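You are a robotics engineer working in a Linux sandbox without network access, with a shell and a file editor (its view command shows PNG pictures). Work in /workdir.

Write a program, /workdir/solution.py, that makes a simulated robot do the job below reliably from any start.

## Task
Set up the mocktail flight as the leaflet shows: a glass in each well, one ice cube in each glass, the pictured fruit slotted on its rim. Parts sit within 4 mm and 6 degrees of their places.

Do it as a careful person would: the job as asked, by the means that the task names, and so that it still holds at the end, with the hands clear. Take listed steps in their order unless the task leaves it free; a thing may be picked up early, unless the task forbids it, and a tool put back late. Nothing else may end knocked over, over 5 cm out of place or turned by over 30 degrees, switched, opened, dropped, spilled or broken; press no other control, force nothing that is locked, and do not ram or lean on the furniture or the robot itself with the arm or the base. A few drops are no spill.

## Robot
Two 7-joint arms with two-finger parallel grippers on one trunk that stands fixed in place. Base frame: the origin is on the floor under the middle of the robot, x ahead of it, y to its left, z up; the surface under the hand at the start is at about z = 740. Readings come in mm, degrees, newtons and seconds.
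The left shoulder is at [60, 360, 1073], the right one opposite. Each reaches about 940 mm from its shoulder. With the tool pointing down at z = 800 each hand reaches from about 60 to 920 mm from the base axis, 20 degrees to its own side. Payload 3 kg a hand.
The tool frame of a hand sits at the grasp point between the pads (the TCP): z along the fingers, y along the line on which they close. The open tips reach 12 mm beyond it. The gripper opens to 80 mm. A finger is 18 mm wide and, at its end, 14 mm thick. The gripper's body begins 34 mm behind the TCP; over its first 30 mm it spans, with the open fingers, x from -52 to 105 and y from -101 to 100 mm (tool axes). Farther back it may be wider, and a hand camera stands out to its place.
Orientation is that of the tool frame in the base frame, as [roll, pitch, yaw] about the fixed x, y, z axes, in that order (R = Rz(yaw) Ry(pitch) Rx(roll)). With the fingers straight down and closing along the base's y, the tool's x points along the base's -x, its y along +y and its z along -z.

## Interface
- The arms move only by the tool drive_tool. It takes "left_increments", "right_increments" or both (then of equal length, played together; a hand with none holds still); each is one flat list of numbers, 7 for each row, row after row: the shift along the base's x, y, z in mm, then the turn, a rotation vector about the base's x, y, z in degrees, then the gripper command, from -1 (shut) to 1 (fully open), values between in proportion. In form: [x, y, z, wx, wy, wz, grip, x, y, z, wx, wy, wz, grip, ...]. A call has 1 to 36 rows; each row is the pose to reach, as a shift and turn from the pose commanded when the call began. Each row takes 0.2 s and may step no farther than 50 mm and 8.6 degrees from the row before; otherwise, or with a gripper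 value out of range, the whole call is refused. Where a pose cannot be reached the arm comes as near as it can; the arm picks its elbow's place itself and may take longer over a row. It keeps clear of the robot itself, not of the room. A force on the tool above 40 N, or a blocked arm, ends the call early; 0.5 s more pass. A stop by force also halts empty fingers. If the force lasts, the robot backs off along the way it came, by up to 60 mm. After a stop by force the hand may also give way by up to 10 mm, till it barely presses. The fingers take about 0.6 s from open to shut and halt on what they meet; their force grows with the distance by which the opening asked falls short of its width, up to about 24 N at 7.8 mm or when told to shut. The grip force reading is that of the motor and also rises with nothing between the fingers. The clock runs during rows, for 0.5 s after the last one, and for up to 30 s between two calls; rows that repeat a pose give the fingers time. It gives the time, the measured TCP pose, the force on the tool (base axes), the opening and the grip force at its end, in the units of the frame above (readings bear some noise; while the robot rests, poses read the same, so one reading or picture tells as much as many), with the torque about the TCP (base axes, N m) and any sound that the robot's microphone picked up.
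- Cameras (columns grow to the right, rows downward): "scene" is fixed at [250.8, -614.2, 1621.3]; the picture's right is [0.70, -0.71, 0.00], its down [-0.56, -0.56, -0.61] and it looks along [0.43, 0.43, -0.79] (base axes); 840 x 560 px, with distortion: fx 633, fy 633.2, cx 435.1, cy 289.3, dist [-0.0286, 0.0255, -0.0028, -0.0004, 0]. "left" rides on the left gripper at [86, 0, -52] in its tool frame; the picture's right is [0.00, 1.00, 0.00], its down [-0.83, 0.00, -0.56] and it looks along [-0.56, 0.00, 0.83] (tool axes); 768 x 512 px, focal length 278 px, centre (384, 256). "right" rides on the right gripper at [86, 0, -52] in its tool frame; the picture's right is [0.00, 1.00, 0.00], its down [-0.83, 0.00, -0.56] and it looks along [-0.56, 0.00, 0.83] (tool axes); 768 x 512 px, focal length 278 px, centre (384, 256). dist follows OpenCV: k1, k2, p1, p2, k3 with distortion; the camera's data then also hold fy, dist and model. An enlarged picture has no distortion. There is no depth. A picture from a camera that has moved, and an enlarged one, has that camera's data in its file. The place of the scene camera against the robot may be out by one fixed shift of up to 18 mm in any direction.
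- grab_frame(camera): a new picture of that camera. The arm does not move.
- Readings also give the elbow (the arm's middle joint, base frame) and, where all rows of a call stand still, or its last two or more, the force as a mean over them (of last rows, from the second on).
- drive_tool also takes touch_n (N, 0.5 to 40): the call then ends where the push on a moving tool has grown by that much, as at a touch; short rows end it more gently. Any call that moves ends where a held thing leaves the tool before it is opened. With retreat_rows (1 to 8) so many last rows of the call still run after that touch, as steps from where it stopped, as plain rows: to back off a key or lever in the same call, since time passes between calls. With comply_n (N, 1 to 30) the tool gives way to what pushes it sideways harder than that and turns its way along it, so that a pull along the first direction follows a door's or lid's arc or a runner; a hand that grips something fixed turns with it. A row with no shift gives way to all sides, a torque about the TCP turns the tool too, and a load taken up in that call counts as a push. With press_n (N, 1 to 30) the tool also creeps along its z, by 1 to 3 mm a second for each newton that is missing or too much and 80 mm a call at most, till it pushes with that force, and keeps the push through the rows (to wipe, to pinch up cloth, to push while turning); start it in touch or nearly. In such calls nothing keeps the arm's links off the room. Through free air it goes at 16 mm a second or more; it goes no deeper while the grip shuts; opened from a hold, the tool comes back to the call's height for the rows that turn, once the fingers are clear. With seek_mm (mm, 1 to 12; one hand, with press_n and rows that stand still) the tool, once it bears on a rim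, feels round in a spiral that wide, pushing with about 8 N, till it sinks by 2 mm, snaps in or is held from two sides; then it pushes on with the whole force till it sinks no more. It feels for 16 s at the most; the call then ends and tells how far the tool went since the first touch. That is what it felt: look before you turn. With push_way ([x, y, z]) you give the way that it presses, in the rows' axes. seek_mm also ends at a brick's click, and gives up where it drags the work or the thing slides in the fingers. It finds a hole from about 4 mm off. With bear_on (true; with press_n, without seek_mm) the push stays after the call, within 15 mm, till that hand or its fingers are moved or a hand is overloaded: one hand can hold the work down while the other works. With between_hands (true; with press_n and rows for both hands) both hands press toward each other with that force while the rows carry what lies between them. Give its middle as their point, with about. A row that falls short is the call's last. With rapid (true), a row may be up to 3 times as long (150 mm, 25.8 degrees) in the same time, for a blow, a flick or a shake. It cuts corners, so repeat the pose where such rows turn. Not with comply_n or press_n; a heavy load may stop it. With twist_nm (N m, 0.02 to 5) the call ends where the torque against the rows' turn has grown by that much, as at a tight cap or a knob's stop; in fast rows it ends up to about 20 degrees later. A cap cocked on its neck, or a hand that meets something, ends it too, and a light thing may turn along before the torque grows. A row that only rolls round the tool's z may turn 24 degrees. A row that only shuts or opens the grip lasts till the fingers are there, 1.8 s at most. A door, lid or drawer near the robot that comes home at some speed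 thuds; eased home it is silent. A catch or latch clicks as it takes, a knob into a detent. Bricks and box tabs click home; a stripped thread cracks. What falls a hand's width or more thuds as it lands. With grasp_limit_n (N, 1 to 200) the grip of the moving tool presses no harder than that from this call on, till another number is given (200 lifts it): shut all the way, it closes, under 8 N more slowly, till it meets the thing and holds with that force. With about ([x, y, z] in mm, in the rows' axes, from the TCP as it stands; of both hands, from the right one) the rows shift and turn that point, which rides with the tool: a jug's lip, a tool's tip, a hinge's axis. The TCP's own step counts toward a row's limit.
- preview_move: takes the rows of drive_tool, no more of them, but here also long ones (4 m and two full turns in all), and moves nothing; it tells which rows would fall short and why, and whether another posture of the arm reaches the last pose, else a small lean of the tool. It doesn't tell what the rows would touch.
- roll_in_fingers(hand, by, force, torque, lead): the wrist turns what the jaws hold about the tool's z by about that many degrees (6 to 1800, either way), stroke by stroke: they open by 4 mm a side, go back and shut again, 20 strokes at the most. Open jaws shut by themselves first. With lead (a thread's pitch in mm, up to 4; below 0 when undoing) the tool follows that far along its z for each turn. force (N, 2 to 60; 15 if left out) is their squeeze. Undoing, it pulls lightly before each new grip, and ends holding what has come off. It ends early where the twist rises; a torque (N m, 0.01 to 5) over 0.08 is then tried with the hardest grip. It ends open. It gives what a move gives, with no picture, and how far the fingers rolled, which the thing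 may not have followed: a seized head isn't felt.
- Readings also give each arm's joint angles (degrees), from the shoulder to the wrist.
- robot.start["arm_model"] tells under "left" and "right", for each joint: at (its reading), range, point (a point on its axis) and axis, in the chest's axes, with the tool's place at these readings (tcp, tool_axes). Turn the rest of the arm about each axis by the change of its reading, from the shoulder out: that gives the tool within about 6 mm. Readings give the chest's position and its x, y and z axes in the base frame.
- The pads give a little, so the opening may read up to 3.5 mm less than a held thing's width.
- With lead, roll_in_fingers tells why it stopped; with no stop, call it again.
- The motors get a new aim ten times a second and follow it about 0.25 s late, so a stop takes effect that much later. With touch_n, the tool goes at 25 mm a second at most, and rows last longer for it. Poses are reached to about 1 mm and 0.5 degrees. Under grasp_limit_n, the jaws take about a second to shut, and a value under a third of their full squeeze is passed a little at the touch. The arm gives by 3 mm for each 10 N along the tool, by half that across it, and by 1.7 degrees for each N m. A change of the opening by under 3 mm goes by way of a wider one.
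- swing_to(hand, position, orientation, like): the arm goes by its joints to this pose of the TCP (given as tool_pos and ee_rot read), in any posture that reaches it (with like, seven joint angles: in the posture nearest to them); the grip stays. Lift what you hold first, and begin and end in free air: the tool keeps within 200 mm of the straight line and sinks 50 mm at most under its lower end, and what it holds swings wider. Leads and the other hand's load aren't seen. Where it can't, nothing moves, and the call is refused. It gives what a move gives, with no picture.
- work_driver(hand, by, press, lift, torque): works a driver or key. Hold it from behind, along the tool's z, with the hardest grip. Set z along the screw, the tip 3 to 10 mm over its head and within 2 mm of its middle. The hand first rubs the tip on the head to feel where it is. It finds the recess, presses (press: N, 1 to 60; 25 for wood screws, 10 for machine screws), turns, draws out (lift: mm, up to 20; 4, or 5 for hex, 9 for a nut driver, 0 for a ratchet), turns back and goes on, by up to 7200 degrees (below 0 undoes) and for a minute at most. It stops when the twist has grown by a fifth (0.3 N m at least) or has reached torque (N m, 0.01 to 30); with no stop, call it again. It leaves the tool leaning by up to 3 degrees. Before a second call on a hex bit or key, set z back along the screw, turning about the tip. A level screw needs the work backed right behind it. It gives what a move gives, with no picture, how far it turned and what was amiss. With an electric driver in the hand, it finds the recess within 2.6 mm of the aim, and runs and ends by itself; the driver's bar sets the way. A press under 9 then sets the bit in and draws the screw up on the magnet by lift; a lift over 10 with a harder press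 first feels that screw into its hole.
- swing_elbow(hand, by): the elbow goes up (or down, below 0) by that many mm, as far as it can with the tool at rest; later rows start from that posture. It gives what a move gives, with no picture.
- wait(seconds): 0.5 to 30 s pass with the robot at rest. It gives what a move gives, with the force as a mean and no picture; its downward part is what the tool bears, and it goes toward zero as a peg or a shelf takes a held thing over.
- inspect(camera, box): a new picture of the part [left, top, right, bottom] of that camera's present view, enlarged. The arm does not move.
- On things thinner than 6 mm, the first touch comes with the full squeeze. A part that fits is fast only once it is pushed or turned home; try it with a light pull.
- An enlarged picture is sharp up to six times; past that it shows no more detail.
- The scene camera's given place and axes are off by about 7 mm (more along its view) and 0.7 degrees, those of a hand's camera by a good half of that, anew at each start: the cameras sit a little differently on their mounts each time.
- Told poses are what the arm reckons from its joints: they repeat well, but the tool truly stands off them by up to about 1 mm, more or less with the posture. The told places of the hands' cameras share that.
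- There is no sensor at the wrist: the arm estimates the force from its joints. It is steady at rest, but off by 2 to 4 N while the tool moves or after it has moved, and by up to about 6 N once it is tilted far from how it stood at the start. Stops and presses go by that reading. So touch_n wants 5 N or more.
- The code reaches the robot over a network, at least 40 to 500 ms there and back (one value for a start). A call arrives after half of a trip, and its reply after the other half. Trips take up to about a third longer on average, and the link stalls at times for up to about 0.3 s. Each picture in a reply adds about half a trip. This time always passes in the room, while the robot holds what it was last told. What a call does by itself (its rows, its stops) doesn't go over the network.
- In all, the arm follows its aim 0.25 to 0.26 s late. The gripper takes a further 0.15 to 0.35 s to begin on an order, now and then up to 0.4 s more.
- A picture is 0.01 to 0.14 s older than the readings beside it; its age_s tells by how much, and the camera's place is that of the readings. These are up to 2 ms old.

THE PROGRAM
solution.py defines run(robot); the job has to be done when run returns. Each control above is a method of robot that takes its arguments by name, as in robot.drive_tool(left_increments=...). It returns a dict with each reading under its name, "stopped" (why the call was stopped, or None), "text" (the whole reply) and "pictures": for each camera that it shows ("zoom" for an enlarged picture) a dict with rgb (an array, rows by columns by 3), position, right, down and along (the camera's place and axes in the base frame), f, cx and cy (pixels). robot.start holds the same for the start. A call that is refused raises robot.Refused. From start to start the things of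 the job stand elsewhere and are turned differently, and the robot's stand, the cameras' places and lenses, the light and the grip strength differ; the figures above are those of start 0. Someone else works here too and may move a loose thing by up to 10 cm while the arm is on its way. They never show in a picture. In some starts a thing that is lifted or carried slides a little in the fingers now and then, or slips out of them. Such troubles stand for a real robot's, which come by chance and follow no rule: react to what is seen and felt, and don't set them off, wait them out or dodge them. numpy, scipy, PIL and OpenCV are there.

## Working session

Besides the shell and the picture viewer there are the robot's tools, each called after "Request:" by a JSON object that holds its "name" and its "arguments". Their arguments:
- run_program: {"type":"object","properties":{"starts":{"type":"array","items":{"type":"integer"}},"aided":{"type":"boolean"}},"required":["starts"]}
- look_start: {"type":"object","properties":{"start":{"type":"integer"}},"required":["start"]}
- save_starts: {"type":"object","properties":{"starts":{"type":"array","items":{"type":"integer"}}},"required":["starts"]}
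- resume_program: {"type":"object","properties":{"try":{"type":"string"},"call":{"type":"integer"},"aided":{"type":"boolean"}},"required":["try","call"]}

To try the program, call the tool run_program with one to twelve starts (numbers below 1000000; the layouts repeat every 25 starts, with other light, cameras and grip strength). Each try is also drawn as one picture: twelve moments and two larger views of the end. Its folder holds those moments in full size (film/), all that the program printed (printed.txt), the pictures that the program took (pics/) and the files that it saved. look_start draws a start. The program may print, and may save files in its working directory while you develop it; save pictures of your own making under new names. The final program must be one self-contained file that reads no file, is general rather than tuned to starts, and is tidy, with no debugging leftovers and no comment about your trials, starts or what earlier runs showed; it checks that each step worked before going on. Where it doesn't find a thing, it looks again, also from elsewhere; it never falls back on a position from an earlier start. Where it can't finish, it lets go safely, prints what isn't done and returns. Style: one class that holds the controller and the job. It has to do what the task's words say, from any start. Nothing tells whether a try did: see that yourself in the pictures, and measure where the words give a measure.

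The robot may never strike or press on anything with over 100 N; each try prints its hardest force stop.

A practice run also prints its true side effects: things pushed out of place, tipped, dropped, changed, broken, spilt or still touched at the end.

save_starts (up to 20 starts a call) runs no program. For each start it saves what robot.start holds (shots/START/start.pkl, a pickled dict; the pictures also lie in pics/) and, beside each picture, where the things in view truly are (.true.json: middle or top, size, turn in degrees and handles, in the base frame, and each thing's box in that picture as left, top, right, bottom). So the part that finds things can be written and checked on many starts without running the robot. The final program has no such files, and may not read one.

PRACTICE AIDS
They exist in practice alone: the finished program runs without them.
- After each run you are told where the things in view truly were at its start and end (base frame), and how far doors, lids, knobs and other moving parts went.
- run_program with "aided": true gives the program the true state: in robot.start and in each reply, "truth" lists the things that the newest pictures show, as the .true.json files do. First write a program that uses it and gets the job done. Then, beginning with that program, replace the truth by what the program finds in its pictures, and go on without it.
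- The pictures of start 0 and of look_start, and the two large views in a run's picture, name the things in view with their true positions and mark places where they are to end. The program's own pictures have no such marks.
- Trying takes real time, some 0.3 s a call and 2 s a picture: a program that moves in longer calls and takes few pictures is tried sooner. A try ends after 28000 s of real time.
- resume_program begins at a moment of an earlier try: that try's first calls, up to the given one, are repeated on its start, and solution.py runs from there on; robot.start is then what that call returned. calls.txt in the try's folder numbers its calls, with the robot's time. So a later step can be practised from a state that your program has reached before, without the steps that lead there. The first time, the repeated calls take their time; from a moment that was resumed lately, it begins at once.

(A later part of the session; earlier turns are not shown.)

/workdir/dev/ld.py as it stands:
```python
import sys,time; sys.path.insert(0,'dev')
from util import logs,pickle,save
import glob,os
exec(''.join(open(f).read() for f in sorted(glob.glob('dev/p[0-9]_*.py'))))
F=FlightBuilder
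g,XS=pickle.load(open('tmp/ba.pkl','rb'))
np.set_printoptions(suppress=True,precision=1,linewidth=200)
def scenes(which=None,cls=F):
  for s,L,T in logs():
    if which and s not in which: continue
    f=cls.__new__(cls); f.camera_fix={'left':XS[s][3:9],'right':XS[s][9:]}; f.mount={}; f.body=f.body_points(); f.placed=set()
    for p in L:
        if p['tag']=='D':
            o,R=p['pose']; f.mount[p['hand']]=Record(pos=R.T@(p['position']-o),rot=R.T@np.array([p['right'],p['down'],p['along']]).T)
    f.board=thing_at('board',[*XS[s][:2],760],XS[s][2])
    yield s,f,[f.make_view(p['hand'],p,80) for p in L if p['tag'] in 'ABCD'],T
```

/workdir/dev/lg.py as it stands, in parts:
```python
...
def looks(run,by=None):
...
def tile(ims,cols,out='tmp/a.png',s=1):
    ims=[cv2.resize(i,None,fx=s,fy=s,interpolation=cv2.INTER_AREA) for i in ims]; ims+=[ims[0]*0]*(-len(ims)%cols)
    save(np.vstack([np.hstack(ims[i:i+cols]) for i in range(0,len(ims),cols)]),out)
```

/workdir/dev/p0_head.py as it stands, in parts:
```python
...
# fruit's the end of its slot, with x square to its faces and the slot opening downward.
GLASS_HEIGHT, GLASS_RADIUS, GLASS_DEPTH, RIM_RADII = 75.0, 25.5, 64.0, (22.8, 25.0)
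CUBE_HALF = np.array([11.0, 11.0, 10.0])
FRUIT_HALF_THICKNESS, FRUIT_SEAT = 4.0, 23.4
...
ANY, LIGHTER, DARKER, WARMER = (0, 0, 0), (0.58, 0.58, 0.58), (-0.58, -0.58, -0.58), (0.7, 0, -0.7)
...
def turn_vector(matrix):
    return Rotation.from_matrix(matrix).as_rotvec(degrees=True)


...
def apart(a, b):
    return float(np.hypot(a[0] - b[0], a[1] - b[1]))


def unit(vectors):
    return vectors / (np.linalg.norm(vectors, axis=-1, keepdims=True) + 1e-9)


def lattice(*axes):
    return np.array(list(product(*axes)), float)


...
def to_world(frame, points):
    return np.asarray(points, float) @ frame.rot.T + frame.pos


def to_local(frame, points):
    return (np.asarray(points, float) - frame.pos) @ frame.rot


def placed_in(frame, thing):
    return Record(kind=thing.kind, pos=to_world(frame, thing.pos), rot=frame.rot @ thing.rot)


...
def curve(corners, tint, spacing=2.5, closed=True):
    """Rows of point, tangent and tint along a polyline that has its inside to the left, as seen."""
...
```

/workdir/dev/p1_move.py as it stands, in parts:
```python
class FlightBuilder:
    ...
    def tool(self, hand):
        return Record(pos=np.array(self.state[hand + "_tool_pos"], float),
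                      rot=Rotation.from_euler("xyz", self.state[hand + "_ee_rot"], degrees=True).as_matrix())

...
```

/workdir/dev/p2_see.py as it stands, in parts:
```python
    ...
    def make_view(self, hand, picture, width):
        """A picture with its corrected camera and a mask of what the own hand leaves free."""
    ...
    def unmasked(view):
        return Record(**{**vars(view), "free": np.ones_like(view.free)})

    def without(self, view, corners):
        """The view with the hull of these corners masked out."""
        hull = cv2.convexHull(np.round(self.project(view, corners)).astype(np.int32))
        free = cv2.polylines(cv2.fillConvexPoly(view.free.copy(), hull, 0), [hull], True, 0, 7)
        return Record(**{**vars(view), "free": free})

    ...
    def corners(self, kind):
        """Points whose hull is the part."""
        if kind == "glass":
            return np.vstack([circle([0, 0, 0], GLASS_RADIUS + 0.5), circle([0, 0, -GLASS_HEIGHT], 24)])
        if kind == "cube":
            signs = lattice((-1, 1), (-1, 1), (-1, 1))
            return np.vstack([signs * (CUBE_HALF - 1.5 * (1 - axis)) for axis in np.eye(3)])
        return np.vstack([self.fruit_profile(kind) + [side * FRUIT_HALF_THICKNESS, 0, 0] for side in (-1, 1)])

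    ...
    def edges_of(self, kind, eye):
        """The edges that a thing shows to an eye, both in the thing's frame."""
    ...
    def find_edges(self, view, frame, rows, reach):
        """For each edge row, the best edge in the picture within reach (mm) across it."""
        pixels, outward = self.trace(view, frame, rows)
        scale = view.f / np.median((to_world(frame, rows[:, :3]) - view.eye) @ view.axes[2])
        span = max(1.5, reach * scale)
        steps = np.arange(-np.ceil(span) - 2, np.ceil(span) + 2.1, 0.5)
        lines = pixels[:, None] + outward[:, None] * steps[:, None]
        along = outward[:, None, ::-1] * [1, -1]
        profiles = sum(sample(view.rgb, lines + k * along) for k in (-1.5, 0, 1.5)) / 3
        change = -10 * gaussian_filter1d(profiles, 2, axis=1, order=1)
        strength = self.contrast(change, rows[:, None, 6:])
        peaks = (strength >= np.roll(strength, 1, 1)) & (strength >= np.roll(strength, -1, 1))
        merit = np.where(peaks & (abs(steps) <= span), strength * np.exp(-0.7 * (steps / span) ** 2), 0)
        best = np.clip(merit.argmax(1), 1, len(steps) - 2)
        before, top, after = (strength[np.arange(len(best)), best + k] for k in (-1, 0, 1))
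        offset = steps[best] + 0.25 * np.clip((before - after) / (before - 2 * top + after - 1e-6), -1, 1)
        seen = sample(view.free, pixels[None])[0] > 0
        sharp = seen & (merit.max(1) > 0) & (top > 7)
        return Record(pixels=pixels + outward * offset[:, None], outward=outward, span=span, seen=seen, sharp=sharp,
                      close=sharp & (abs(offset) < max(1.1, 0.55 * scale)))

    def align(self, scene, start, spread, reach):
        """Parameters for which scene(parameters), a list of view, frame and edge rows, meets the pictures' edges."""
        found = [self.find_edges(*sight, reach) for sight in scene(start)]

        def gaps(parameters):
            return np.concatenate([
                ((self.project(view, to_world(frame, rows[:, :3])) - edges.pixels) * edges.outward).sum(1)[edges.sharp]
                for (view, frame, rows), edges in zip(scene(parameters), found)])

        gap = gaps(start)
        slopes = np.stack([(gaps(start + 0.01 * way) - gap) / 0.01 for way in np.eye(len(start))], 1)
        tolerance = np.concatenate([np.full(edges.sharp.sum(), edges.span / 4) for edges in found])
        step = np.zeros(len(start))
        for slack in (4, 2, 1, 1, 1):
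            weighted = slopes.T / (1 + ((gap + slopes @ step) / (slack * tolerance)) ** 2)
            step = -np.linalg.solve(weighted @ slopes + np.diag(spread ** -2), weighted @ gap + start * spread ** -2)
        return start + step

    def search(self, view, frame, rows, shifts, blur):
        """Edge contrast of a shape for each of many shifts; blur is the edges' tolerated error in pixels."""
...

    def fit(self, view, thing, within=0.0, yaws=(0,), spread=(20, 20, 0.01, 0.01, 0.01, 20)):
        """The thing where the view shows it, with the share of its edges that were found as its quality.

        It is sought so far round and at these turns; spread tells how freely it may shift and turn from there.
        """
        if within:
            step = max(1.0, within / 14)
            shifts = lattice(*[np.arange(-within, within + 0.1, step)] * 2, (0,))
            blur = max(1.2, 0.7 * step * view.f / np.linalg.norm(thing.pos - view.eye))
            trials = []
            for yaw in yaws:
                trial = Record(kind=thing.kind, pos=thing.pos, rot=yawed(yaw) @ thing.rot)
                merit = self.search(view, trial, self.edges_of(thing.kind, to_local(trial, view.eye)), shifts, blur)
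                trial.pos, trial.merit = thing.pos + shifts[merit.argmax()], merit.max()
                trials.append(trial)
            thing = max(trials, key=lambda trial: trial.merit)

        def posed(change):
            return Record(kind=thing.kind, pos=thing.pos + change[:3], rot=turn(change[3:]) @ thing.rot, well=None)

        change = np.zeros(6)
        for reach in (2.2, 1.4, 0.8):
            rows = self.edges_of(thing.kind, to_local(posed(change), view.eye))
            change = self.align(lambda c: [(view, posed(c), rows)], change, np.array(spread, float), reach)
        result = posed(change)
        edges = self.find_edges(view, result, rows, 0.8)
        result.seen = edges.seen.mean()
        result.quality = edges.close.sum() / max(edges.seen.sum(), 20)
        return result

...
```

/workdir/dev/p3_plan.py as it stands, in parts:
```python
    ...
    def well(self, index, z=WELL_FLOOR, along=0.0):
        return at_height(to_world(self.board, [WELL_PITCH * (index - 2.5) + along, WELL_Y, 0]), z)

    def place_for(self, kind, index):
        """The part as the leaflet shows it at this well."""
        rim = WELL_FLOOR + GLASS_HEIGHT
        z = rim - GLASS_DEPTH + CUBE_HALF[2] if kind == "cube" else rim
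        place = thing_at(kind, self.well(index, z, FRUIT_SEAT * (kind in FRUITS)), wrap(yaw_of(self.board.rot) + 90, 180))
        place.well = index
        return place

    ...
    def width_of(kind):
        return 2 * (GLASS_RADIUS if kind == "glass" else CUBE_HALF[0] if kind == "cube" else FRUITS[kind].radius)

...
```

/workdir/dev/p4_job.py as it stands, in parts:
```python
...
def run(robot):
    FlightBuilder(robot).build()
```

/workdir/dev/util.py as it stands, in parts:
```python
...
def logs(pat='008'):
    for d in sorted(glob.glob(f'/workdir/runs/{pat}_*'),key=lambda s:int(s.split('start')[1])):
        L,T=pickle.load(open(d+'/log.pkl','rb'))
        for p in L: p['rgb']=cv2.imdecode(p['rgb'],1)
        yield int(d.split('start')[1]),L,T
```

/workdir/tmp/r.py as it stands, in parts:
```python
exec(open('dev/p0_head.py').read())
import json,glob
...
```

View /workdir/tmp/a.png

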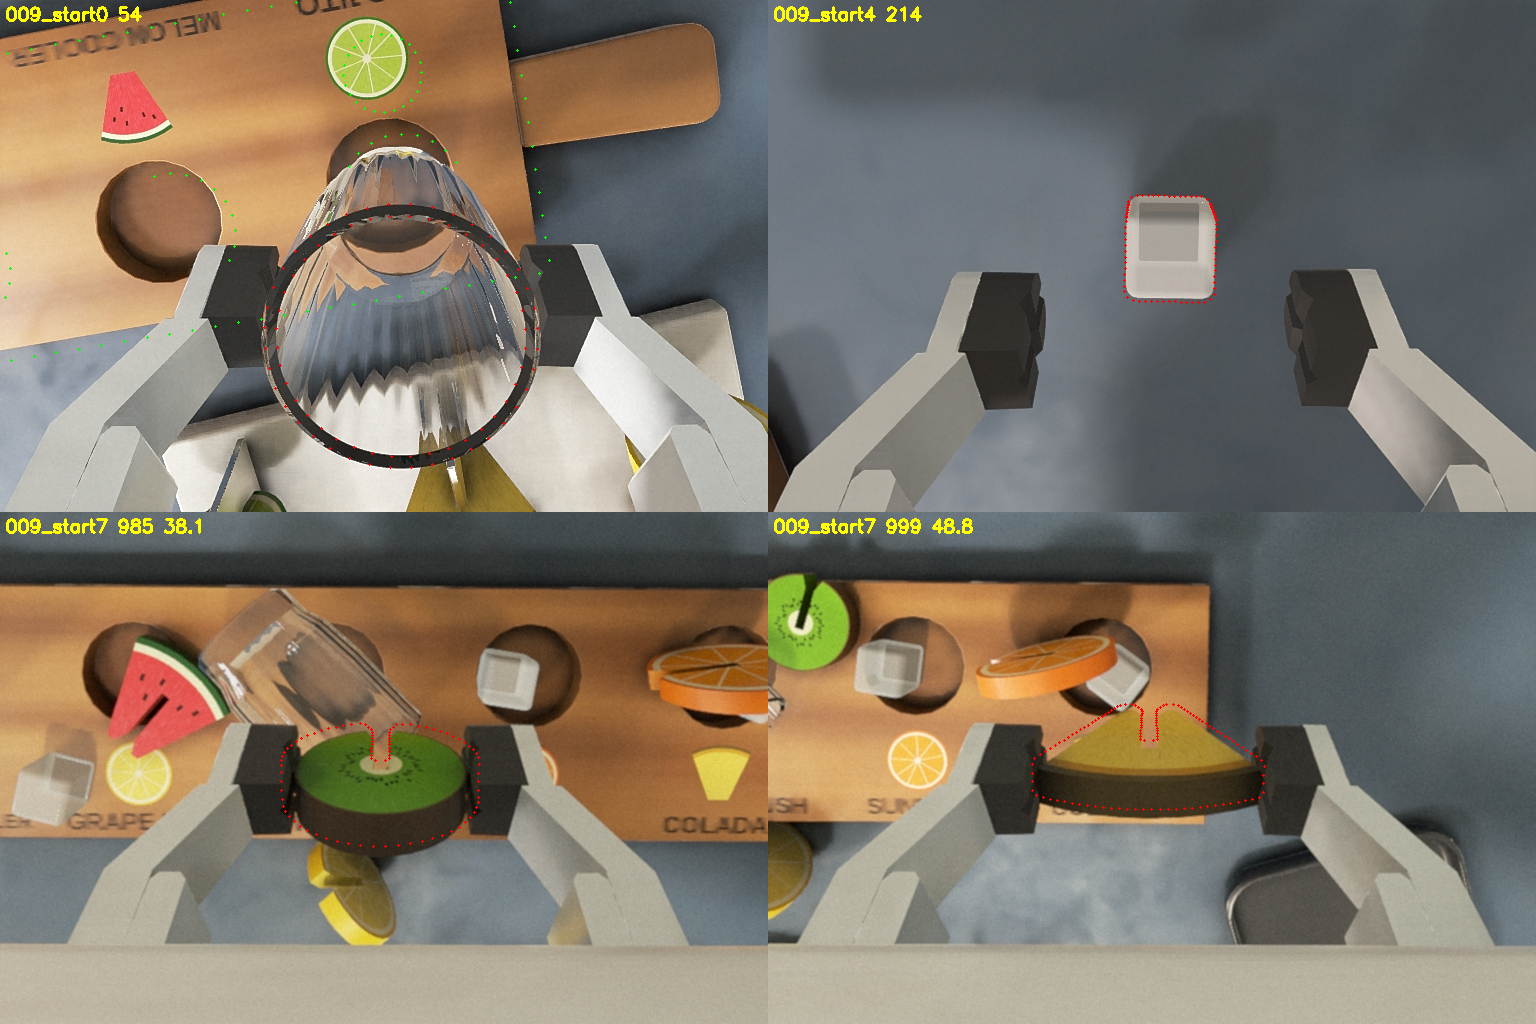

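```bash
cd /workdir && python3 - <<'E'
s=open('dev/p0_head.py').read()
s=s.replace("(22.8, 25.0)","(23.15, 25.4)").replace("CUBE_HALF = np.array([11.0, 11.0, 10.0])","CUBE_HALF, CUBE_ROUNDING = np.array([11.0, 11.0, 10.0]), 3.0")
open('dev/p0_head.py','w').write(s)
s=open('dev/p2_see.py').read()
s=s.replace('''            signs = lattice((-1, 1), (-1, 1), (-1, 1))
            return np.vstack([signs * (CUBE_HALF - 1.5 * (1 - axis)) for axis in np.eye(3)])
''','''            corner = CUBE_HALF + CUBE_ROUNDING * (unit(lattice((0, 1), (0, 1), (0, 1))[1:]) - 1)
            return np.vstack([corner * signs for signs in lattice((-1, 1), (-1, 1), (-1, 1))])
''')
s=s.replace("outward=outward, span=span, seen=seen,","outward=outward, span=span, scale=scale, seen=seen,").replace("0.55 * scale","0.7 * scale")
s=s.replace('''        step = np.zeros(len(start))
''','''        trust = np.concatenate([np.full(edges.sharp.sum(), 12 / len(edges.sharp) / max(0.3, 0.15 * edges.scale) ** 2)
                                for edges in found])
        step = np.zeros(len(start))
''').replace("weighted = slopes.T / (1 +","weighted = slopes.T * trust / (1 +")
s=s.replace("spread=(20, 20, 0.01, 0.01, 0.01, 20)):","spread=(20, 20, 0.01, 0.01, 0.01, 20), squash=1.0):")
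s=s.replace('''        if within:
            step''','''        def edges_shown(pose):
            return self.edges_of(thing.kind, to_local(pose, view.eye)) * [1, squash, 1, 1, squash, 1, 1, 1, 1]

        if within:
            step''')
s=s.replace("self.search(view, trial, self.edges_of(thing.kind, to_local(trial, view.eye)), shifts, blur)","self.search(view, trial, edges_shown(trial), shifts, blur)")
s=s.replace("rows = self.edges_of(thing.kind, to_local(posed(change), view.eye))","rows = edges_shown(posed(change))")
s=s.replace("edges = self.find_edges(view, result, rows, 0.8)","edges = self.find_edges(view, result, rows, 1.1)")
open('dev/p2_see.py','w').write(s)
E
cat >> dev/lg.py <<'E'
def err(v,r):
    T=[t for t in v.truth or [] if r.kind in t['name']]
    if not T: return np.full(4,np.nan)
    c=to_world(r,{"glass":[0,0,-38],"cube":[0,0,0],"board":[-37.5,0,-10],"watermelon":[0,0,-6],"pineapple":[0,0,-6]}.get(r.kind,[0,0,-3]))
    t=min(T,key=lambda t:apart(t['centre'],c))
    return np.r_[c-t['centre'],t['tilt']] if apart(t['centre'],c)<30 else np.full(4,np.nan)
E
cat > tmp/v.py <<'E'
exec(open('dev/lg.py').read())
for f,v in looks('009_start[047]',('look_at_load',)):
    p=placed_in(v.tool,f.held[v.hand]); k=p.kind
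    g=f.fit(v,p,within=2,spread=(3,3,3,3,3,.01 if k=='glass' else 3),squash=min(1,(v.width+.3)/f.width_of(k)))
    w=f.without(v,to_world(g,f.corners(k))); b=f.fit(w,f.board,within=7,spread=(9,9,3,.01,.01,2))
    i=min(range(6),key=lambda i:apart(f.well(i),p.pos)); r=f.fit(w,f.place_for('glass',i),within=7,spread=(9,9,3,.01,.01,.01))
    print(v.run[-1],v.hand[0],k[:4],'q%.2f'%g.quality,g.pos-p.pos,turn_vector(g.rot@p.rot.T),'E',err(v,g),'B%.2f'%b.quality,err(v,b)[:3],*(('G%.2f'%r.quality,err(v,r)[:3]) if k!='glass' and r.quality>.5 else ()))
E
python3 tmp/v.py
```

```text
0 r glas q1.00 [-1.7  0.7  1.1] [-0.5  1.5  0. ] E [1.9 2.8 1.2 0. ] B1.00 [3.9 2.  1.3]
0 r glas q1.00 [-1.9  0.5  1.1] [-0.2  1.2 -0. ] E [1.8 2.5 0.5 0. ] B0.77 [3.9 2.5 1.8]
0 l glas q1.00 [ 1.5 -0.9  0.6] [ 0.2  0.9 -0. ] E [-2.  -0.4 -0.5  0. ] B0.96 [-2.4 -0.7 -1. ]
0 l glas q1.00 [ 1.5 -1.   0.4] [ 0.1  1.3 -0. ] E [-2.1 -0.5 -1.   0. ] B0.94 [-2.5 -0.7 -1. ]
0 l glas q1.00 [ 1.3 -0.8  0.2] [0.  1.8 0. ] E [nan nan nan nan] B0.92 [-2.5 -0.7 -1.2]
0 r cube q0.90 [-0.3  0.5  1.2] [-0.2 -0.7 -0.2] E [2.5 2.5 2.2 0. ] B0.74 [4.5 1.6 0.2]
0 r cube q1.00 [-0.8  0.6  0.9] [-0.1 -0.6 -0.2] E [2.8 3.  1.6 0. ] B0.68 [4.9 1.9 1.1] G0.68 [-17.2  -2.5  -7.8]
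0 r cube q1.00 [-2.4  0.1  0.6] [-0.4  0.1  0.2] E [2.9 2.  1.  0. ] B0.67 [ 4.3  1.2 -0.3]
0 r cube q1.00 [-1.  -0.   1.7] [-0.3 -0.7 -0.1] E [2.6 2.4 1.6 0. ] B0.74 [4.3 2.7 1.8] G0.64 [-1.4  4.5 -5.1]
0 r cube q0.90 [0.4 0.2 1. ] [-0.  -0.1  0.5] E [-1.2  1.6 73.2 21. ] B0.68 [4.1 2.3 1.4] G0.59 [-10.4  -2.8  -3.8]
0 r cube q1.00 [1.  0.1 1.2] [ 0.1 -0.4  0.1] E [nan nan nan nan] B0.87 [3.8 2.4 1.7] G1.00 [3.  2.1 2.5]
0 r wate q1.00 [-2.6 -1.1  0.5] [-2.7 -0.6 -0.4] E [3.4 1.6 1.7 3. ] B0.76 [4.7 2.4 1.8]
0 r lime q0.78 [-2.4  0.1  0.8] [-1.1  3.4  4.6] E [6.8 2.4 1.4 1. ] B0.71 [4.9 2.4 1.6]
0 r lemo q1.00 [-2.6 -0.7  0.5] [-0.5 -0.7  0.1] E [2.3 1.9 0.5 0. ] B0.77 [4.1 1.9 1.4] G1.00 [3.5 2.1 2. ]
0 l oran q0.93 [ 0.4 -0.4 -1.7] [ 0.9  0.2 -0. ] E [-2.7 -0.9 -2.1  0. ] B0.85 [-2.6 -0.9 -0.3] G0.97 [-0.9 -0.2  1.9]
0 l kiwi q0.98 [ 1.3 -0.1  0.1] [-0.3  0.1  0. ] E [-2.  -1.2 -0.8  1. ] B0.75 [-2.6 -1.  -0.6] G1.00 [-1.3 -0.1  0.3]
0 l pine q1.00 [ 1.2 -0.5  0.4] [ 0.8  0.  -0.1] E [nan nan nan nan] B0.80 [-2.6 -0.7 -1. ]
4 r glas q0.97 [ 1.2 -0.3 -0. ] [-0.2  1.2 -0. ] E [-1.6  2.2 -0.9  0. ] B1.00 [-1.7  1.9 -1.3]
4 r glas q0.95 [ 1.6 -0.2 -0.1] [0.  0.8 0. ] E [-1.2  2.1 -1.3  0. ] B0.86 [-1.6  1.5 -0.9]
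4 r glas q1.00 [ 0.7 -0.4 -0.6] [0.7 1.3 0. ] E [nan nan nan nan] B0.91 [-1.8  1.8 -0.9]
4 l glas q0.98 [ 1.  -0.6  0.6] [-0.2  0.2 -0. ] E [-1.3 -1.8  0.4  0. ] B0.85 [-1.7 -1.2  0.2]
4 l glas q1.00 [ 1.5 -0.7  0.7] [-1.1  0.9  0. ] E [-1.6 -2.6 -0.6  0. ] B0.83 [-1.7 -0.8 -0. ]
4 r cube q1.00 [ 2.9 -0.1  0.1] [ 0.2 -0.2  0.3] E [-1.6  2.1  0.2  0. ] B0.78 [-2.5  1.7 -1.4] G1.00 [-0.7  1.8  1.5]
4 r cube q1.00 [ 2.2 -0.   0.5] [-0.1 -0.1  0.2] E [-1.6  2.1 -0.1  0. ] B0.76 [-1.8  1.6 -0.2] G0.95 [-1.1  1.8 -0.3]
4 r cube q0.97 [ 2.5 -0.3  0.7] [-0.1 -0.2 -0.1] E [-1.5  1.6  0.1  0. ] B0.79 [-2.2  1.7 -0.6] G1.00 [nan nan nan]
4 r cube q1.00 [ 1.2  0.4 -1.4] [0.7 3.6 0. ] E [-1.5  2.1  0.3  5. ] B0.68 [-2.5  1.9 -0.2] G0.97 [-1.2  2.4  0.3]
4 r cube q1.00 [ 2.3  0.3 -2.4] [-0.1 -0.9  0.1] E [nan nan nan nan] B0.00 [-9.4 -5.1 -0. ]
4 l cube q1.00 [ 2.3 -0.3  0.9] [-0.1 -0.4  0.1] E [nan nan nan nan] B0.78 [-1.6 -1.   0.2] G1.00 [-1.1 -1.8  1.7]
4 r cube q1.00 [ 2.3  0.7 -0.3] [-0.3 -0.5  0.2] E [-2.8  2.4 -0.5  0. ] B0.00 [-8.6 -7.9 -0. ]
4 l cube q1.00 [ 1.7 -0.  -0.6] [0.1 0.5 0.4] E [-1.  -2.2  0.1  2. ] B0.65 [-1.6 -1.3 -0.8]
4 r wate q1.00 [ 0.7 -2.4 -1.6] [-6.2 -0.1 -0.5] E [-1.3  1.4 -0.4  7. ] B0.79 [-1.7  1.3 -0.7] G0.97 [-1.   1.9  0.9]
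4 r lemo q0.99 [ 0.7 -0.5 -0.7] [-0.6 -0.3  0.1] E [-1.9  2.3 -0.7  1. ] B0.75 [-2.3  1.8 -0.1] G0.94 [nan nan nan]
4 r lime q1.00 [ 1.4 -0.8 -1. ] [-0.5 -0.2 -0.7] E [-2.1  1.9 -1.5  0. ] B0.78 [-1.5  1.8 -0.7] G1.00 [-0.6  2.4  0.6]
4 l oran q0.94 [ 1.   0.3 -0.7] [ 0.6 -0.1  0.6] E [-1.6 -2.2 -1.2  0. ] B0.90 [-1.5 -1.3 -0.1] G1.00 [-1.2 -1.8  1.6]
4 l pine q1.00 [ 1.9  1.7 -0.4] [ 3.1 -0.4 -0.3] E [nan nan nan nan] B0.88 [-2.  -1.2 -0.2]
7 l glas q1.00 [ 0.2 -0.4  0.5] [-0.4  1.4 -0. ] E [nan nan nan nan] B0.98 [-1.   0.4  0.9]
7 l glas q1.00 [ 0.2 -0.1  0.2] [-0.9  1.7  0. ] E [-1.4 -0.1 -0.   0. ] B0.73 [-2.2  1.3  0.1]
7 r cube q0.97 [-1.2  0.1  1.4] [-0.1 -0.6  0.8] E [ 3.1 -1.   1.8  0. ] B0.99 [ 1.9 -1.3  0.8]
7 r cube q0.86 [0.4 0.3 1.2] [ 0.2 -0.6 -0.2] E [ 4.9 -0.2  4.6  1. ] B0.99 [ 1.9 -1.4  0.9] G0.62 [nan nan nan]
7 r cube q1.00 [-0.6  0.7  1. ] [-0.1 -0.3 -0.2] E [ 3.  -0.   1.5  0. ] B0.80 [ 2.2 -1.2  1.1]
7 r cube q1.00 [-0.9  0.3  1. ] [-0.2 -0.4 -0.1] E [ 2.9 -0.9  1.7  0. ] B0.96 [ 2.2 -1.1  1.1] G0.54 [ -5.3 -12.2   3.6]
7 r cube q1.00 [-1.5 -0.1 -2.1] [-0.2  1.   0.2] E [nan nan nan nan] B1.00 [ 2.1 -1.4 -0.1]
7 r cube q1.00 [-1.2  0.   2. ] [ 0.1 -0.8  0. ] E [ 3.4 -0.7  1.6  0. ] B1.00 [ 2.1 -1.4  0. ]
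7 r lemo q0.87 [-1.7  0.   0.3] [ 0.1  0.3 -0.1] E [ 3.3 -0.4  0.7  0. ] B0.00 [-5.1 -7.7  0. ]
7 l lime q0.97 [-0.  -0.7 -1. ] [-0.   0.3  0.2] E [-1.7  0.9 -1.1  0. ] B0.71 [-1.3  0.8  1.1] G0.97 [-0.3  0.2  1.3]
7 r oran q0.94 [-2.5  0.3 -0.3] [-0.5  0.7 -0.5] E [ 2.2 -0.1  0.2  0. ] B0.87 [ 2.3 -0.9  1.2]
7 r kiwi q0.98 [-2.3  0.1 -0.5] [ 0.3 -0.2  0.3] E [ 2.3 -1.   0.3  1. ] B0.72 [ 2.4 -1.5  1.4] G0.66 [ 4.2 -7.1  2.5]
7 r pine q0.97 [-1.7 -0.1  0.4] [0.4 0.2 0. ] E [nan nan nan nan] B0.98 [ 1.9 -1.2  1. ]
```

```bash
cd /workdir && cat > tmp/v.py <<'E'
exec(open('dev/lg.py').read())
np.set_printoptions(precision=2)
rays=[];ims=[]
def palm(f,v,tag):
    v=f.unmasked(v); rows=curve([(18,-14,-36),(18,14,-36)],ANY,1,closed=False)
    e=f.find_edges(v,v.tool,rows,3.5); u=np.median(e.pixels[e.sharp],0) if e.sharp.any() else [np.nan]*2
    d=v.tool.rot.T@(np.r_[(u-v.centre)/v.f,1]@v.axes); o=to_local(v.tool,v.eye)
    hit=o+d*(18-o[0])/d[0]; print(tag,v.hand[0],o,np.array(u).round(),hit[2].round(2),f.camera_fix[v.hand][3:]); return v
for s,L,T in logs():
    for _,f,V,_ in scenes((s,)):
        for p in L:
            if p['tag']=='D': v=palm(f,f.make_view(p['hand'],p,80),s); ims.append(p['rgb'][300:,100:668])
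    if s==7: break
for s in (0,4,7):
    fl=list(looks(f'009_start{s}',('spot',)))[0][0]
    for f,v in looks(f'009_start{s}',(10,18)): palm(fl,fl.make_view(v.hand,v.picture,v.width),'n%d'%s)
tile(ims[:8],2,s=1.4)
E
python3 tmp/v.py
```

```text
2 r [ 83.63   1.   -49.83] [393. 506.] -33.96 [ 0.07 -0.42 -0.01]
2 l [ 85.59  -0.35 -48.24] [nan nan] nan [-0.04  0.15 -0.23]
3 r [ 92.99  -0.89 -59.14] [388. 477.] -35.42 [-0.35 -0.09 -0.2 ]
3 l [ 84.42  -3.43 -49.68] [382. 506.] -33.7 [ 0.26 -0.27 -0.17]
4 r [ 89.86  -1.39 -55.83] [392. 489.] -35.37 [-0.1  -0.02 -0.34]
4 l [ 87.76  -3.7  -62.44] [399. 449.] -35.45 [-0.09 -0.2   0.06]
5 r [ 85.97  -0.24 -53.96] [382. 491.] -35.34 [ 0.15 -0.51  0.05]
5 l [ 81.26  -0.27 -44.37] [nan nan] nan [ 0.26 -0.17  0.11]
6 r [ 83.34   0.62 -49.58] [384. 508.] -33.86 [-0.13 -0.3  -0.09]
6 l [ 85.27  -1.68 -53.65] [391. 490.] -35.16 [ 0.16 -0.31 -0.03]
7 r [ 87.58   0.64 -61.24] [379. 452.] -35.43 [ 0.08 -0.11  0.21]
7 l [ 86.46  -0.19 -52.55] [382. 506.] -35.51 [-0.21  0.03  0.46]
```

View /workdir/tmp/a.png

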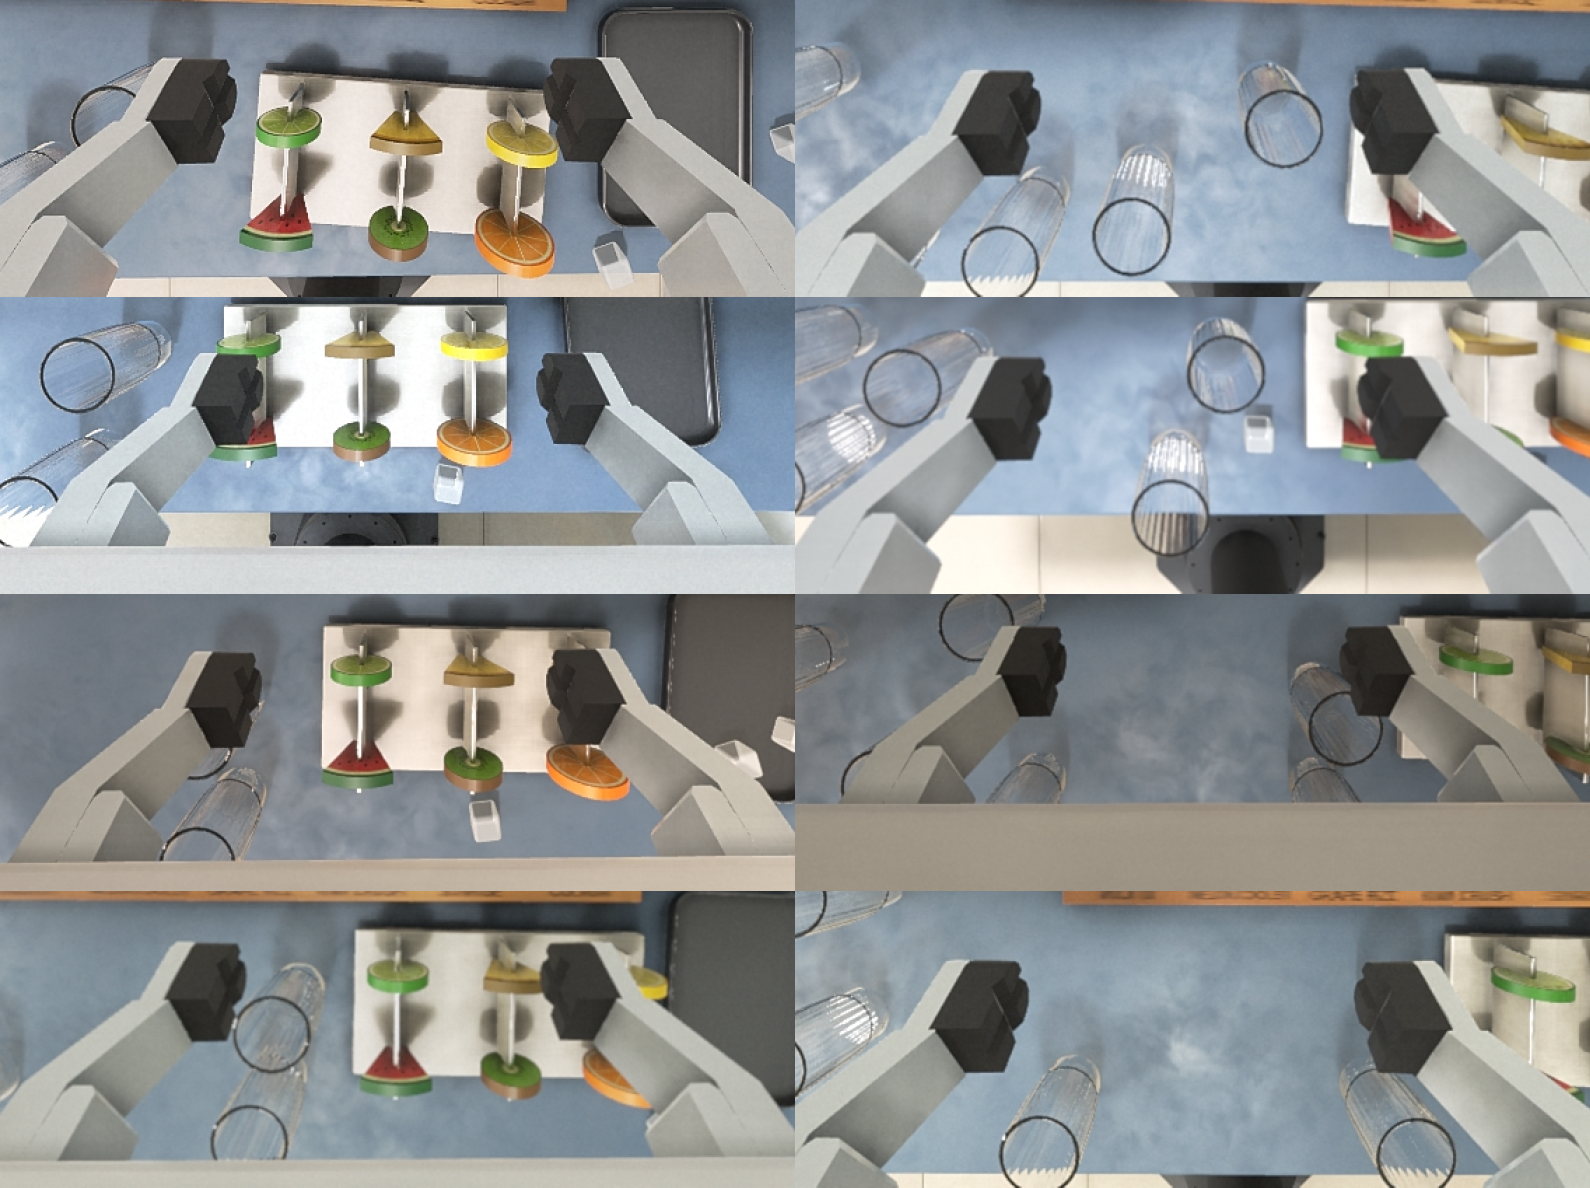

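```bash
cd /workdir && wc -l dev/*.py && cat dev/p0_head.py dev/p1_move.py
```

```text
   83 dev/ba.py
   40 dev/base.py
   72 dev/dbg.py
   17 dev/e1.py
   26 dev/e2.py
   21 dev/e3.py
   18 dev/e4.py
   16 dev/ld.py
   25 dev/lg.py
   11 dev/mont.py
  139 dev/p0_head.py
  113 dev/p1_move.py
  465 dev/p2_see.py
  189 dev/p3_plan.py
  202 dev/p4_job.py
    8 dev/tp.py
   14 dev/tplan.py
    8 dev/truth.py
   29 dev/util.py
 1496 total
"""Sets up the mocktail flight: glasses into the wells, an ice cube into each, fruit onto the rims.

Lengths are in mm and angles in degrees, in the base frame. The hands work leaning
forward with their cameras on top, which lets them reach the wells and see straight down.
"""
from itertools import product
from types import SimpleNamespace as Record

import cv2
import numpy as np
from scipy.ndimage import gaussian_filter1d, maximum_filter
from scipy.spatial.transform import Rotation

UP = np.array([0.0, 0.0, 1.0])
SIDE = {"right": -1, "left": 1}

# The arms.
SHOULDER = np.array([60.0, 360.0, 1073.0])
UPPER_ARM, FOREARM, FOREARM_KINK = 326.6, 392.8, 12.1
HAND_LENGTH, WRIST_OFFSET = 207.0, 88.0
LOOK_TILT, TILTS = 34, (0, 6, 12, 18, 24, 29, 34, 38, 42)
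STATIONS = ((770, 420), (760, 120), (600, 170), (590, 460))  # the hands look from these, and wait at the last
RELAY_COST = 4.0  # of setting a part down on its way, against tight or strained grips

# The table and what stands on it. The board's x runs away from its handle, the rack's along its fins.
TABLE = 740.0
MAP_X, MAP_Y, MAP_CELL = (440, 1120), (-860, 860), 2.0
BOARD_HALF, HANDLE_HALF, BOARD_TOP = (270.0, 58.0), (37.5, 17.0), TABLE + 20
WELL_PITCH, WELL_Y, WELL_RADIUS, WELL_FLOOR, PICTURE_Y = 88.0, 19.0, 23.1, TABLE + 12, -27.0
RACK_HALF, RACK_TOP, FIN_TOP, FIN_YS, FIN_HALF = (60.0, 120.0), TABLE + 8, TABLE + 48, (85, 0, -85), 55.0
TRAY_HALF, TRAY_FLOOR, TRAY_TOP = (90.0, 62.0), TABLE + 4, TABLE + 14

# The parts. A glass's origin is the middle of its rim, a cube's its middle, and a
# fruit's the end of its slot, with x square to its faces and the slot opening downward.
GLASS_HEIGHT, GLASS_RADIUS, GLASS_DEPTH, RIM_RADII = 75.0, 25.5, 64.0, (23.15, 25.4)
CUBE_HALF, CUBE_ROUNDING = np.array([11.0, 11.0, 10.0]), 3.0
FRUIT_HALF_THICKNESS, FRUIT_SEAT = 4.0, 23.4
FRUITS = {  # in the order of their pictures, from the board's handle on; colours as hue, saturation and value
    "lime": Record(radius=23.0, wedge=False, peel=(105, 0.58, 0.58), flesh=(72, 0.48, 0.55)),
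    "watermelon": Record(radius=25.5, wedge=True, peel=(123, 0.36, 0.50), flesh=(3, 0.64, 0.58)),
    "lemon": Record(radius=25.0, wedge=False, peel=(51, 0.80, 0.87), flesh=(50, 0.52, 0.65)),
    "kiwi": Record(radius=22.0, wedge=False, peel=(28, 0.43, 0.55), flesh=(86, 0.63, 0.48)),
    "orange": Record(radius=28.0, wedge=False, peel=(30, 0.75, 0.92), flesh=(30, 0.70, 0.72)),
    "pineapple": Record(radius=25.5, wedge=True, peel=(39, 0.52, 0.50), flesh=(44, 0.60, 0.64)),
}
GRIP_FORCE, FRUIT_GRIP_FORCE = {"glass": 12, "cube": 7}, 5
FRUIT_STEPS = (("lime", "watermelon", "lemon"), ("kiwi", "orange", "pineapple"))

# How the colour changes from outside a curve to inside it.
ANY, LIGHTER, DARKER, WARMER = (0, 0, 0), (0.58, 0.58, 0.58), (-0.58, -0.58, -0.58), (0.7, 0, -0.7)


def turn(vector):
    return Rotation.from_rotvec(vector, degrees=True).as_matrix()


def turn_vector(matrix):
    return Rotation.from_matrix(matrix).as_rotvec(degrees=True)


def yawed(angle):
    return turn(UP * angle)


def yaw_of(rot):
    """Heading of a frame, from its y axis, which stays level when the frame leans forward."""
    return np.degrees(np.arctan2(-rot[0, 1], rot[1, 1]))


def lean_of(rot):
    return np.degrees(np.arccos(np.clip(rot[2, 2], -1, 1)))


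def wrap(angle, period):
    return (angle + period / 2) % period - period / 2


def tool_rot(heading, tilt):
    """Fingers down, leaning toward the heading by tilt, closing on a level line."""
    return yawed(heading) @ turn([0, -tilt, 0]) @ turn([180, 0, 0])


def at_height(point, z):
    return np.array([point[0], point[1], z], float)


def apart(a, b):
    return float(np.hypot(a[0] - b[0], a[1] - b[1]))


def unit(vectors):
    return vectors / (np.linalg.norm(vectors, axis=-1, keepdims=True) + 1e-9)


def lattice(*axes):
    return np.array(list(product(*axes)), float)


def thing_at(kind, pos, yaw=0.0):
    return Record(kind=kind, pos=np.array(pos, float), rot=yawed(yaw), quality=0.0, well=None)


def to_world(frame, points):
    return np.asarray(points, float) @ frame.rot.T + frame.pos


def to_local(frame, points):
    return (np.asarray(points, float) - frame.pos) @ frame.rot


def placed_in(frame, thing):
    return Record(kind=thing.kind, pos=to_world(frame, thing.pos), rot=frame.rot @ thing.rot)


def seen_from(frame, thing):
    return Record(kind=thing.kind, pos=to_local(frame, thing.pos), rot=frame.rot.T @ thing.rot)


def circle(centre, radius, count=32):
    angles = np.arange(count) * 2 * np.pi / count
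    return np.array(centre, float) + radius * np.stack([np.cos(angles), np.sin(angles), 0 * angles], 1)


def curve(corners, tint, spacing=2.5, closed=True):
    """Rows of point, tangent and tint along a polyline that has its inside to the left, as seen."""
    corners = np.asarray(corners, float)
    ends = np.roll(corners, -1, 0) if closed else corners[1:]
    rows = []
    for a, b in zip(corners, ends):
        count = max(1, round(np.linalg.norm(b - a) / spacing))
        rows += [[*(a + (b - a) * (k + 0.5) / count), *unit(b - a), *tint] for k in range(count)]
    return np.array(rows)


def sample(image, pixels):
    pixels = np.asarray(pixels, np.float32)
    return cv2.remap(image, pixels[..., 0], pixels[..., 1], cv2.INTER_LINEAR, borderMode=cv2.BORDER_REPLICATE)



class FlightBuilder:
    """The controller of the two arms, and the job. A step that doesn't work out raises RuntimeError."""

    def __init__(self, robot):
        self.robot, self.state = robot, robot.start
        self.aim = {hand: self.tool(hand) for hand in SIDE}
        self.opening = {hand: 80.0 for hand in SIDE}
        self.held = {hand: None for hand in SIDE}  # in the tool's frame
        self.mount = {hand: self.mount_of(hand, robot.start["pictures"][hand]) for hand in SIDE}
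        self.camera_fix = {hand: np.zeros(6) for hand in SIDE}
        self.body = self.body_points()
        self.board = self.rack = self.tray = self.leaflet = self.table = None
        self.rounds = 0
        self.loose = []  # parts that wait
        self.placed = set()  # kind and well of the parts that are in their places

    # ---------------------------------------------------------------- moving

    def tool(self, hand):
        return Record(pos=np.array(self.state[hand + "_tool_pos"], float),
                      rot=Rotation.from_euler("xyz", self.state[hand + "_ee_rot"], degrees=True).as_matrix())

    def mount_of(self, hand, picture):
        tool = self.tool(hand)
        axes = np.array([picture["right"], picture["down"], picture["along"]], float)
        return Record(pos=to_local(tool, picture["position"]), rot=tool.rot.T @ axes.T, f=picture["f"],
                      size=np.array(np.shape(picture["rgb"])[1::-1], float))

    @staticmethod
    def winding(hand, rot):
        """The heading, counted so that the wrist can go from any value to any other."""
        return 70 * SIDE[hand] + wrap(yaw_of(rot) + 180 - 70 * SIDE[hand], 360)

    def line(self, hand, start, end, step):
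        """One pose for each row on the straight way between two poses."""
        swing = self.winding(hand, end.rot) - self.winding(hand, start.rot)
        rest = turn_vector(yawed(-swing) @ end.rot @ start.rot.T)
        count = 1 + int(max(np.linalg.norm(end.pos - start.pos) / step, np.hypot(swing, np.linalg.norm(rest)) / 4.8))
        return [Record(pos=start.pos + share * (end.pos - start.pos),
                       rot=yawed(share * swing) @ turn(share * rest) @ start.rot)
                for share in np.arange(1, count + 1) / count]

    def drive(self, paths, **options):
        """Plays each hand's poses, and tells whether it got to their end."""
        for first in range(0, max(map(len, paths.values())), 36):
            rows = {}
            for hand, path in paths.items():
                aim, part = self.aim[hand], path[first:first + 36]
                grip = self.opening[hand] / 40 - 1
                rows[hand + "_increments"] = [float(value) for pose in part for value in
                                              (*(pose.pos - aim.pos), *turn_vector(pose.rot @ aim.rot.T), grip)]
                self.aim[hand] = part[-1]
            self.state = self.robot.drive_tool(**rows, **options)
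            arrived = not self.state["stopped"]
            for hand in paths:
                aim, tool = self.aim[hand], self.tool(hand)
                shift, twist = tool.pos - aim.pos, turn_vector(tool.rot @ aim.rot.T)
                arrived &= np.linalg.norm(shift) < 6 and np.linalg.norm(twist) < 4
                self.aim[hand] = Record(pos=aim.pos + 0.3 * shift, rot=turn(0.3 * twist) @ aim.rot) if arrived else tool
            if not arrived:
                return False
        return True

    def try_move(self, hand, pos, rot=None, step=30, **options):
        end = Record(pos=np.array(pos, float), rot=self.aim[hand].rot if rot is None else rot)
        return self.drive({hand: self.line(hand, self.aim[hand], end, step)}, **options)

    def move(self, hand, pos, rot=None, step=30, **options):
        if not self.try_move(hand, pos, rot, step, **options):
            raise RuntimeError(f"the {hand} hand did not get there ({self.state['stopped'] or 'out of reach'})")

    def travel(self, hand, pos, rot):
        """Goes up clear of everything, across, and down to the pose."""
        start, height = self.aim[hand], self.cruise(hand)
        stops = [start, Record(pos=at_height(start.pos, max(height, start.pos[2])), rot=start.rot),
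                 Record(pos=at_height(pos, max(height, pos[2])), rot=rot), Record(pos=np.array(pos, float), rot=rot)]
        steps = (18, 30 if self.held[hand] else 45, 22)
        path = [pose for a, b, step in zip(stops, stops[1:], steps) for pose in (*self.line(hand, a, b, step), b)]
        if not self.drive({hand: path}):
            raise RuntimeError(f"the {hand} hand did not get there ({self.state['stopped'] or 'out of reach'})")

    def cruise(self, hand):
        """The height at which the tool and its load pass over all that stands on the table."""
        top = WELL_FLOOR + GLASS_HEIGHT + (25 if any(kind in FRUITS for kind, _ in self.placed) else 0)
        held = self.held[hand]
        hang = -(to_world(held, self.corners(held.kind)) @ self.aim[hand].rot[2]).min() if held else 0
        return top + max(hang, 15) + 14

    def set_opening(self, hand, opening, rows=2, **options):
        self.opening[hand] = min(opening, 80.0)
        self.drive({hand: [self.aim[hand]] * rows}, **options)
        return self.state[hand + "_grip_width"]

    @staticmethod
    def station(hand, x, y):
        return np.array([x, y * SIDE[hand], TABLE + 240])

    def swing_home(self, hand):
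        """Takes the arm by its joints to its working posture: elbow up, camera on top."""
        angles = Rotation.from_matrix(tool_rot(0, LOOK_TILT)).as_euler("xyz", degrees=True)
        self.state = self.robot.swing_to(hand=hand, position=self.station(hand, *STATIONS[-1]).tolist(),
                                         orientation=angles.tolist(), like=[-10, 10, 0, 140, 0, 0, -180])
        self.aim[hand] = self.tool(hand)

    def park(self, hand):
        home = self.station(hand, *STATIONS[-1])
        if np.linalg.norm(self.aim[hand].pos - home) > 10:
            self.travel(hand, home, tool_rot(0, LOOK_TILT))

    def make_way_for(self, hand):
        self.park("left" if hand == "right" else "right")
```

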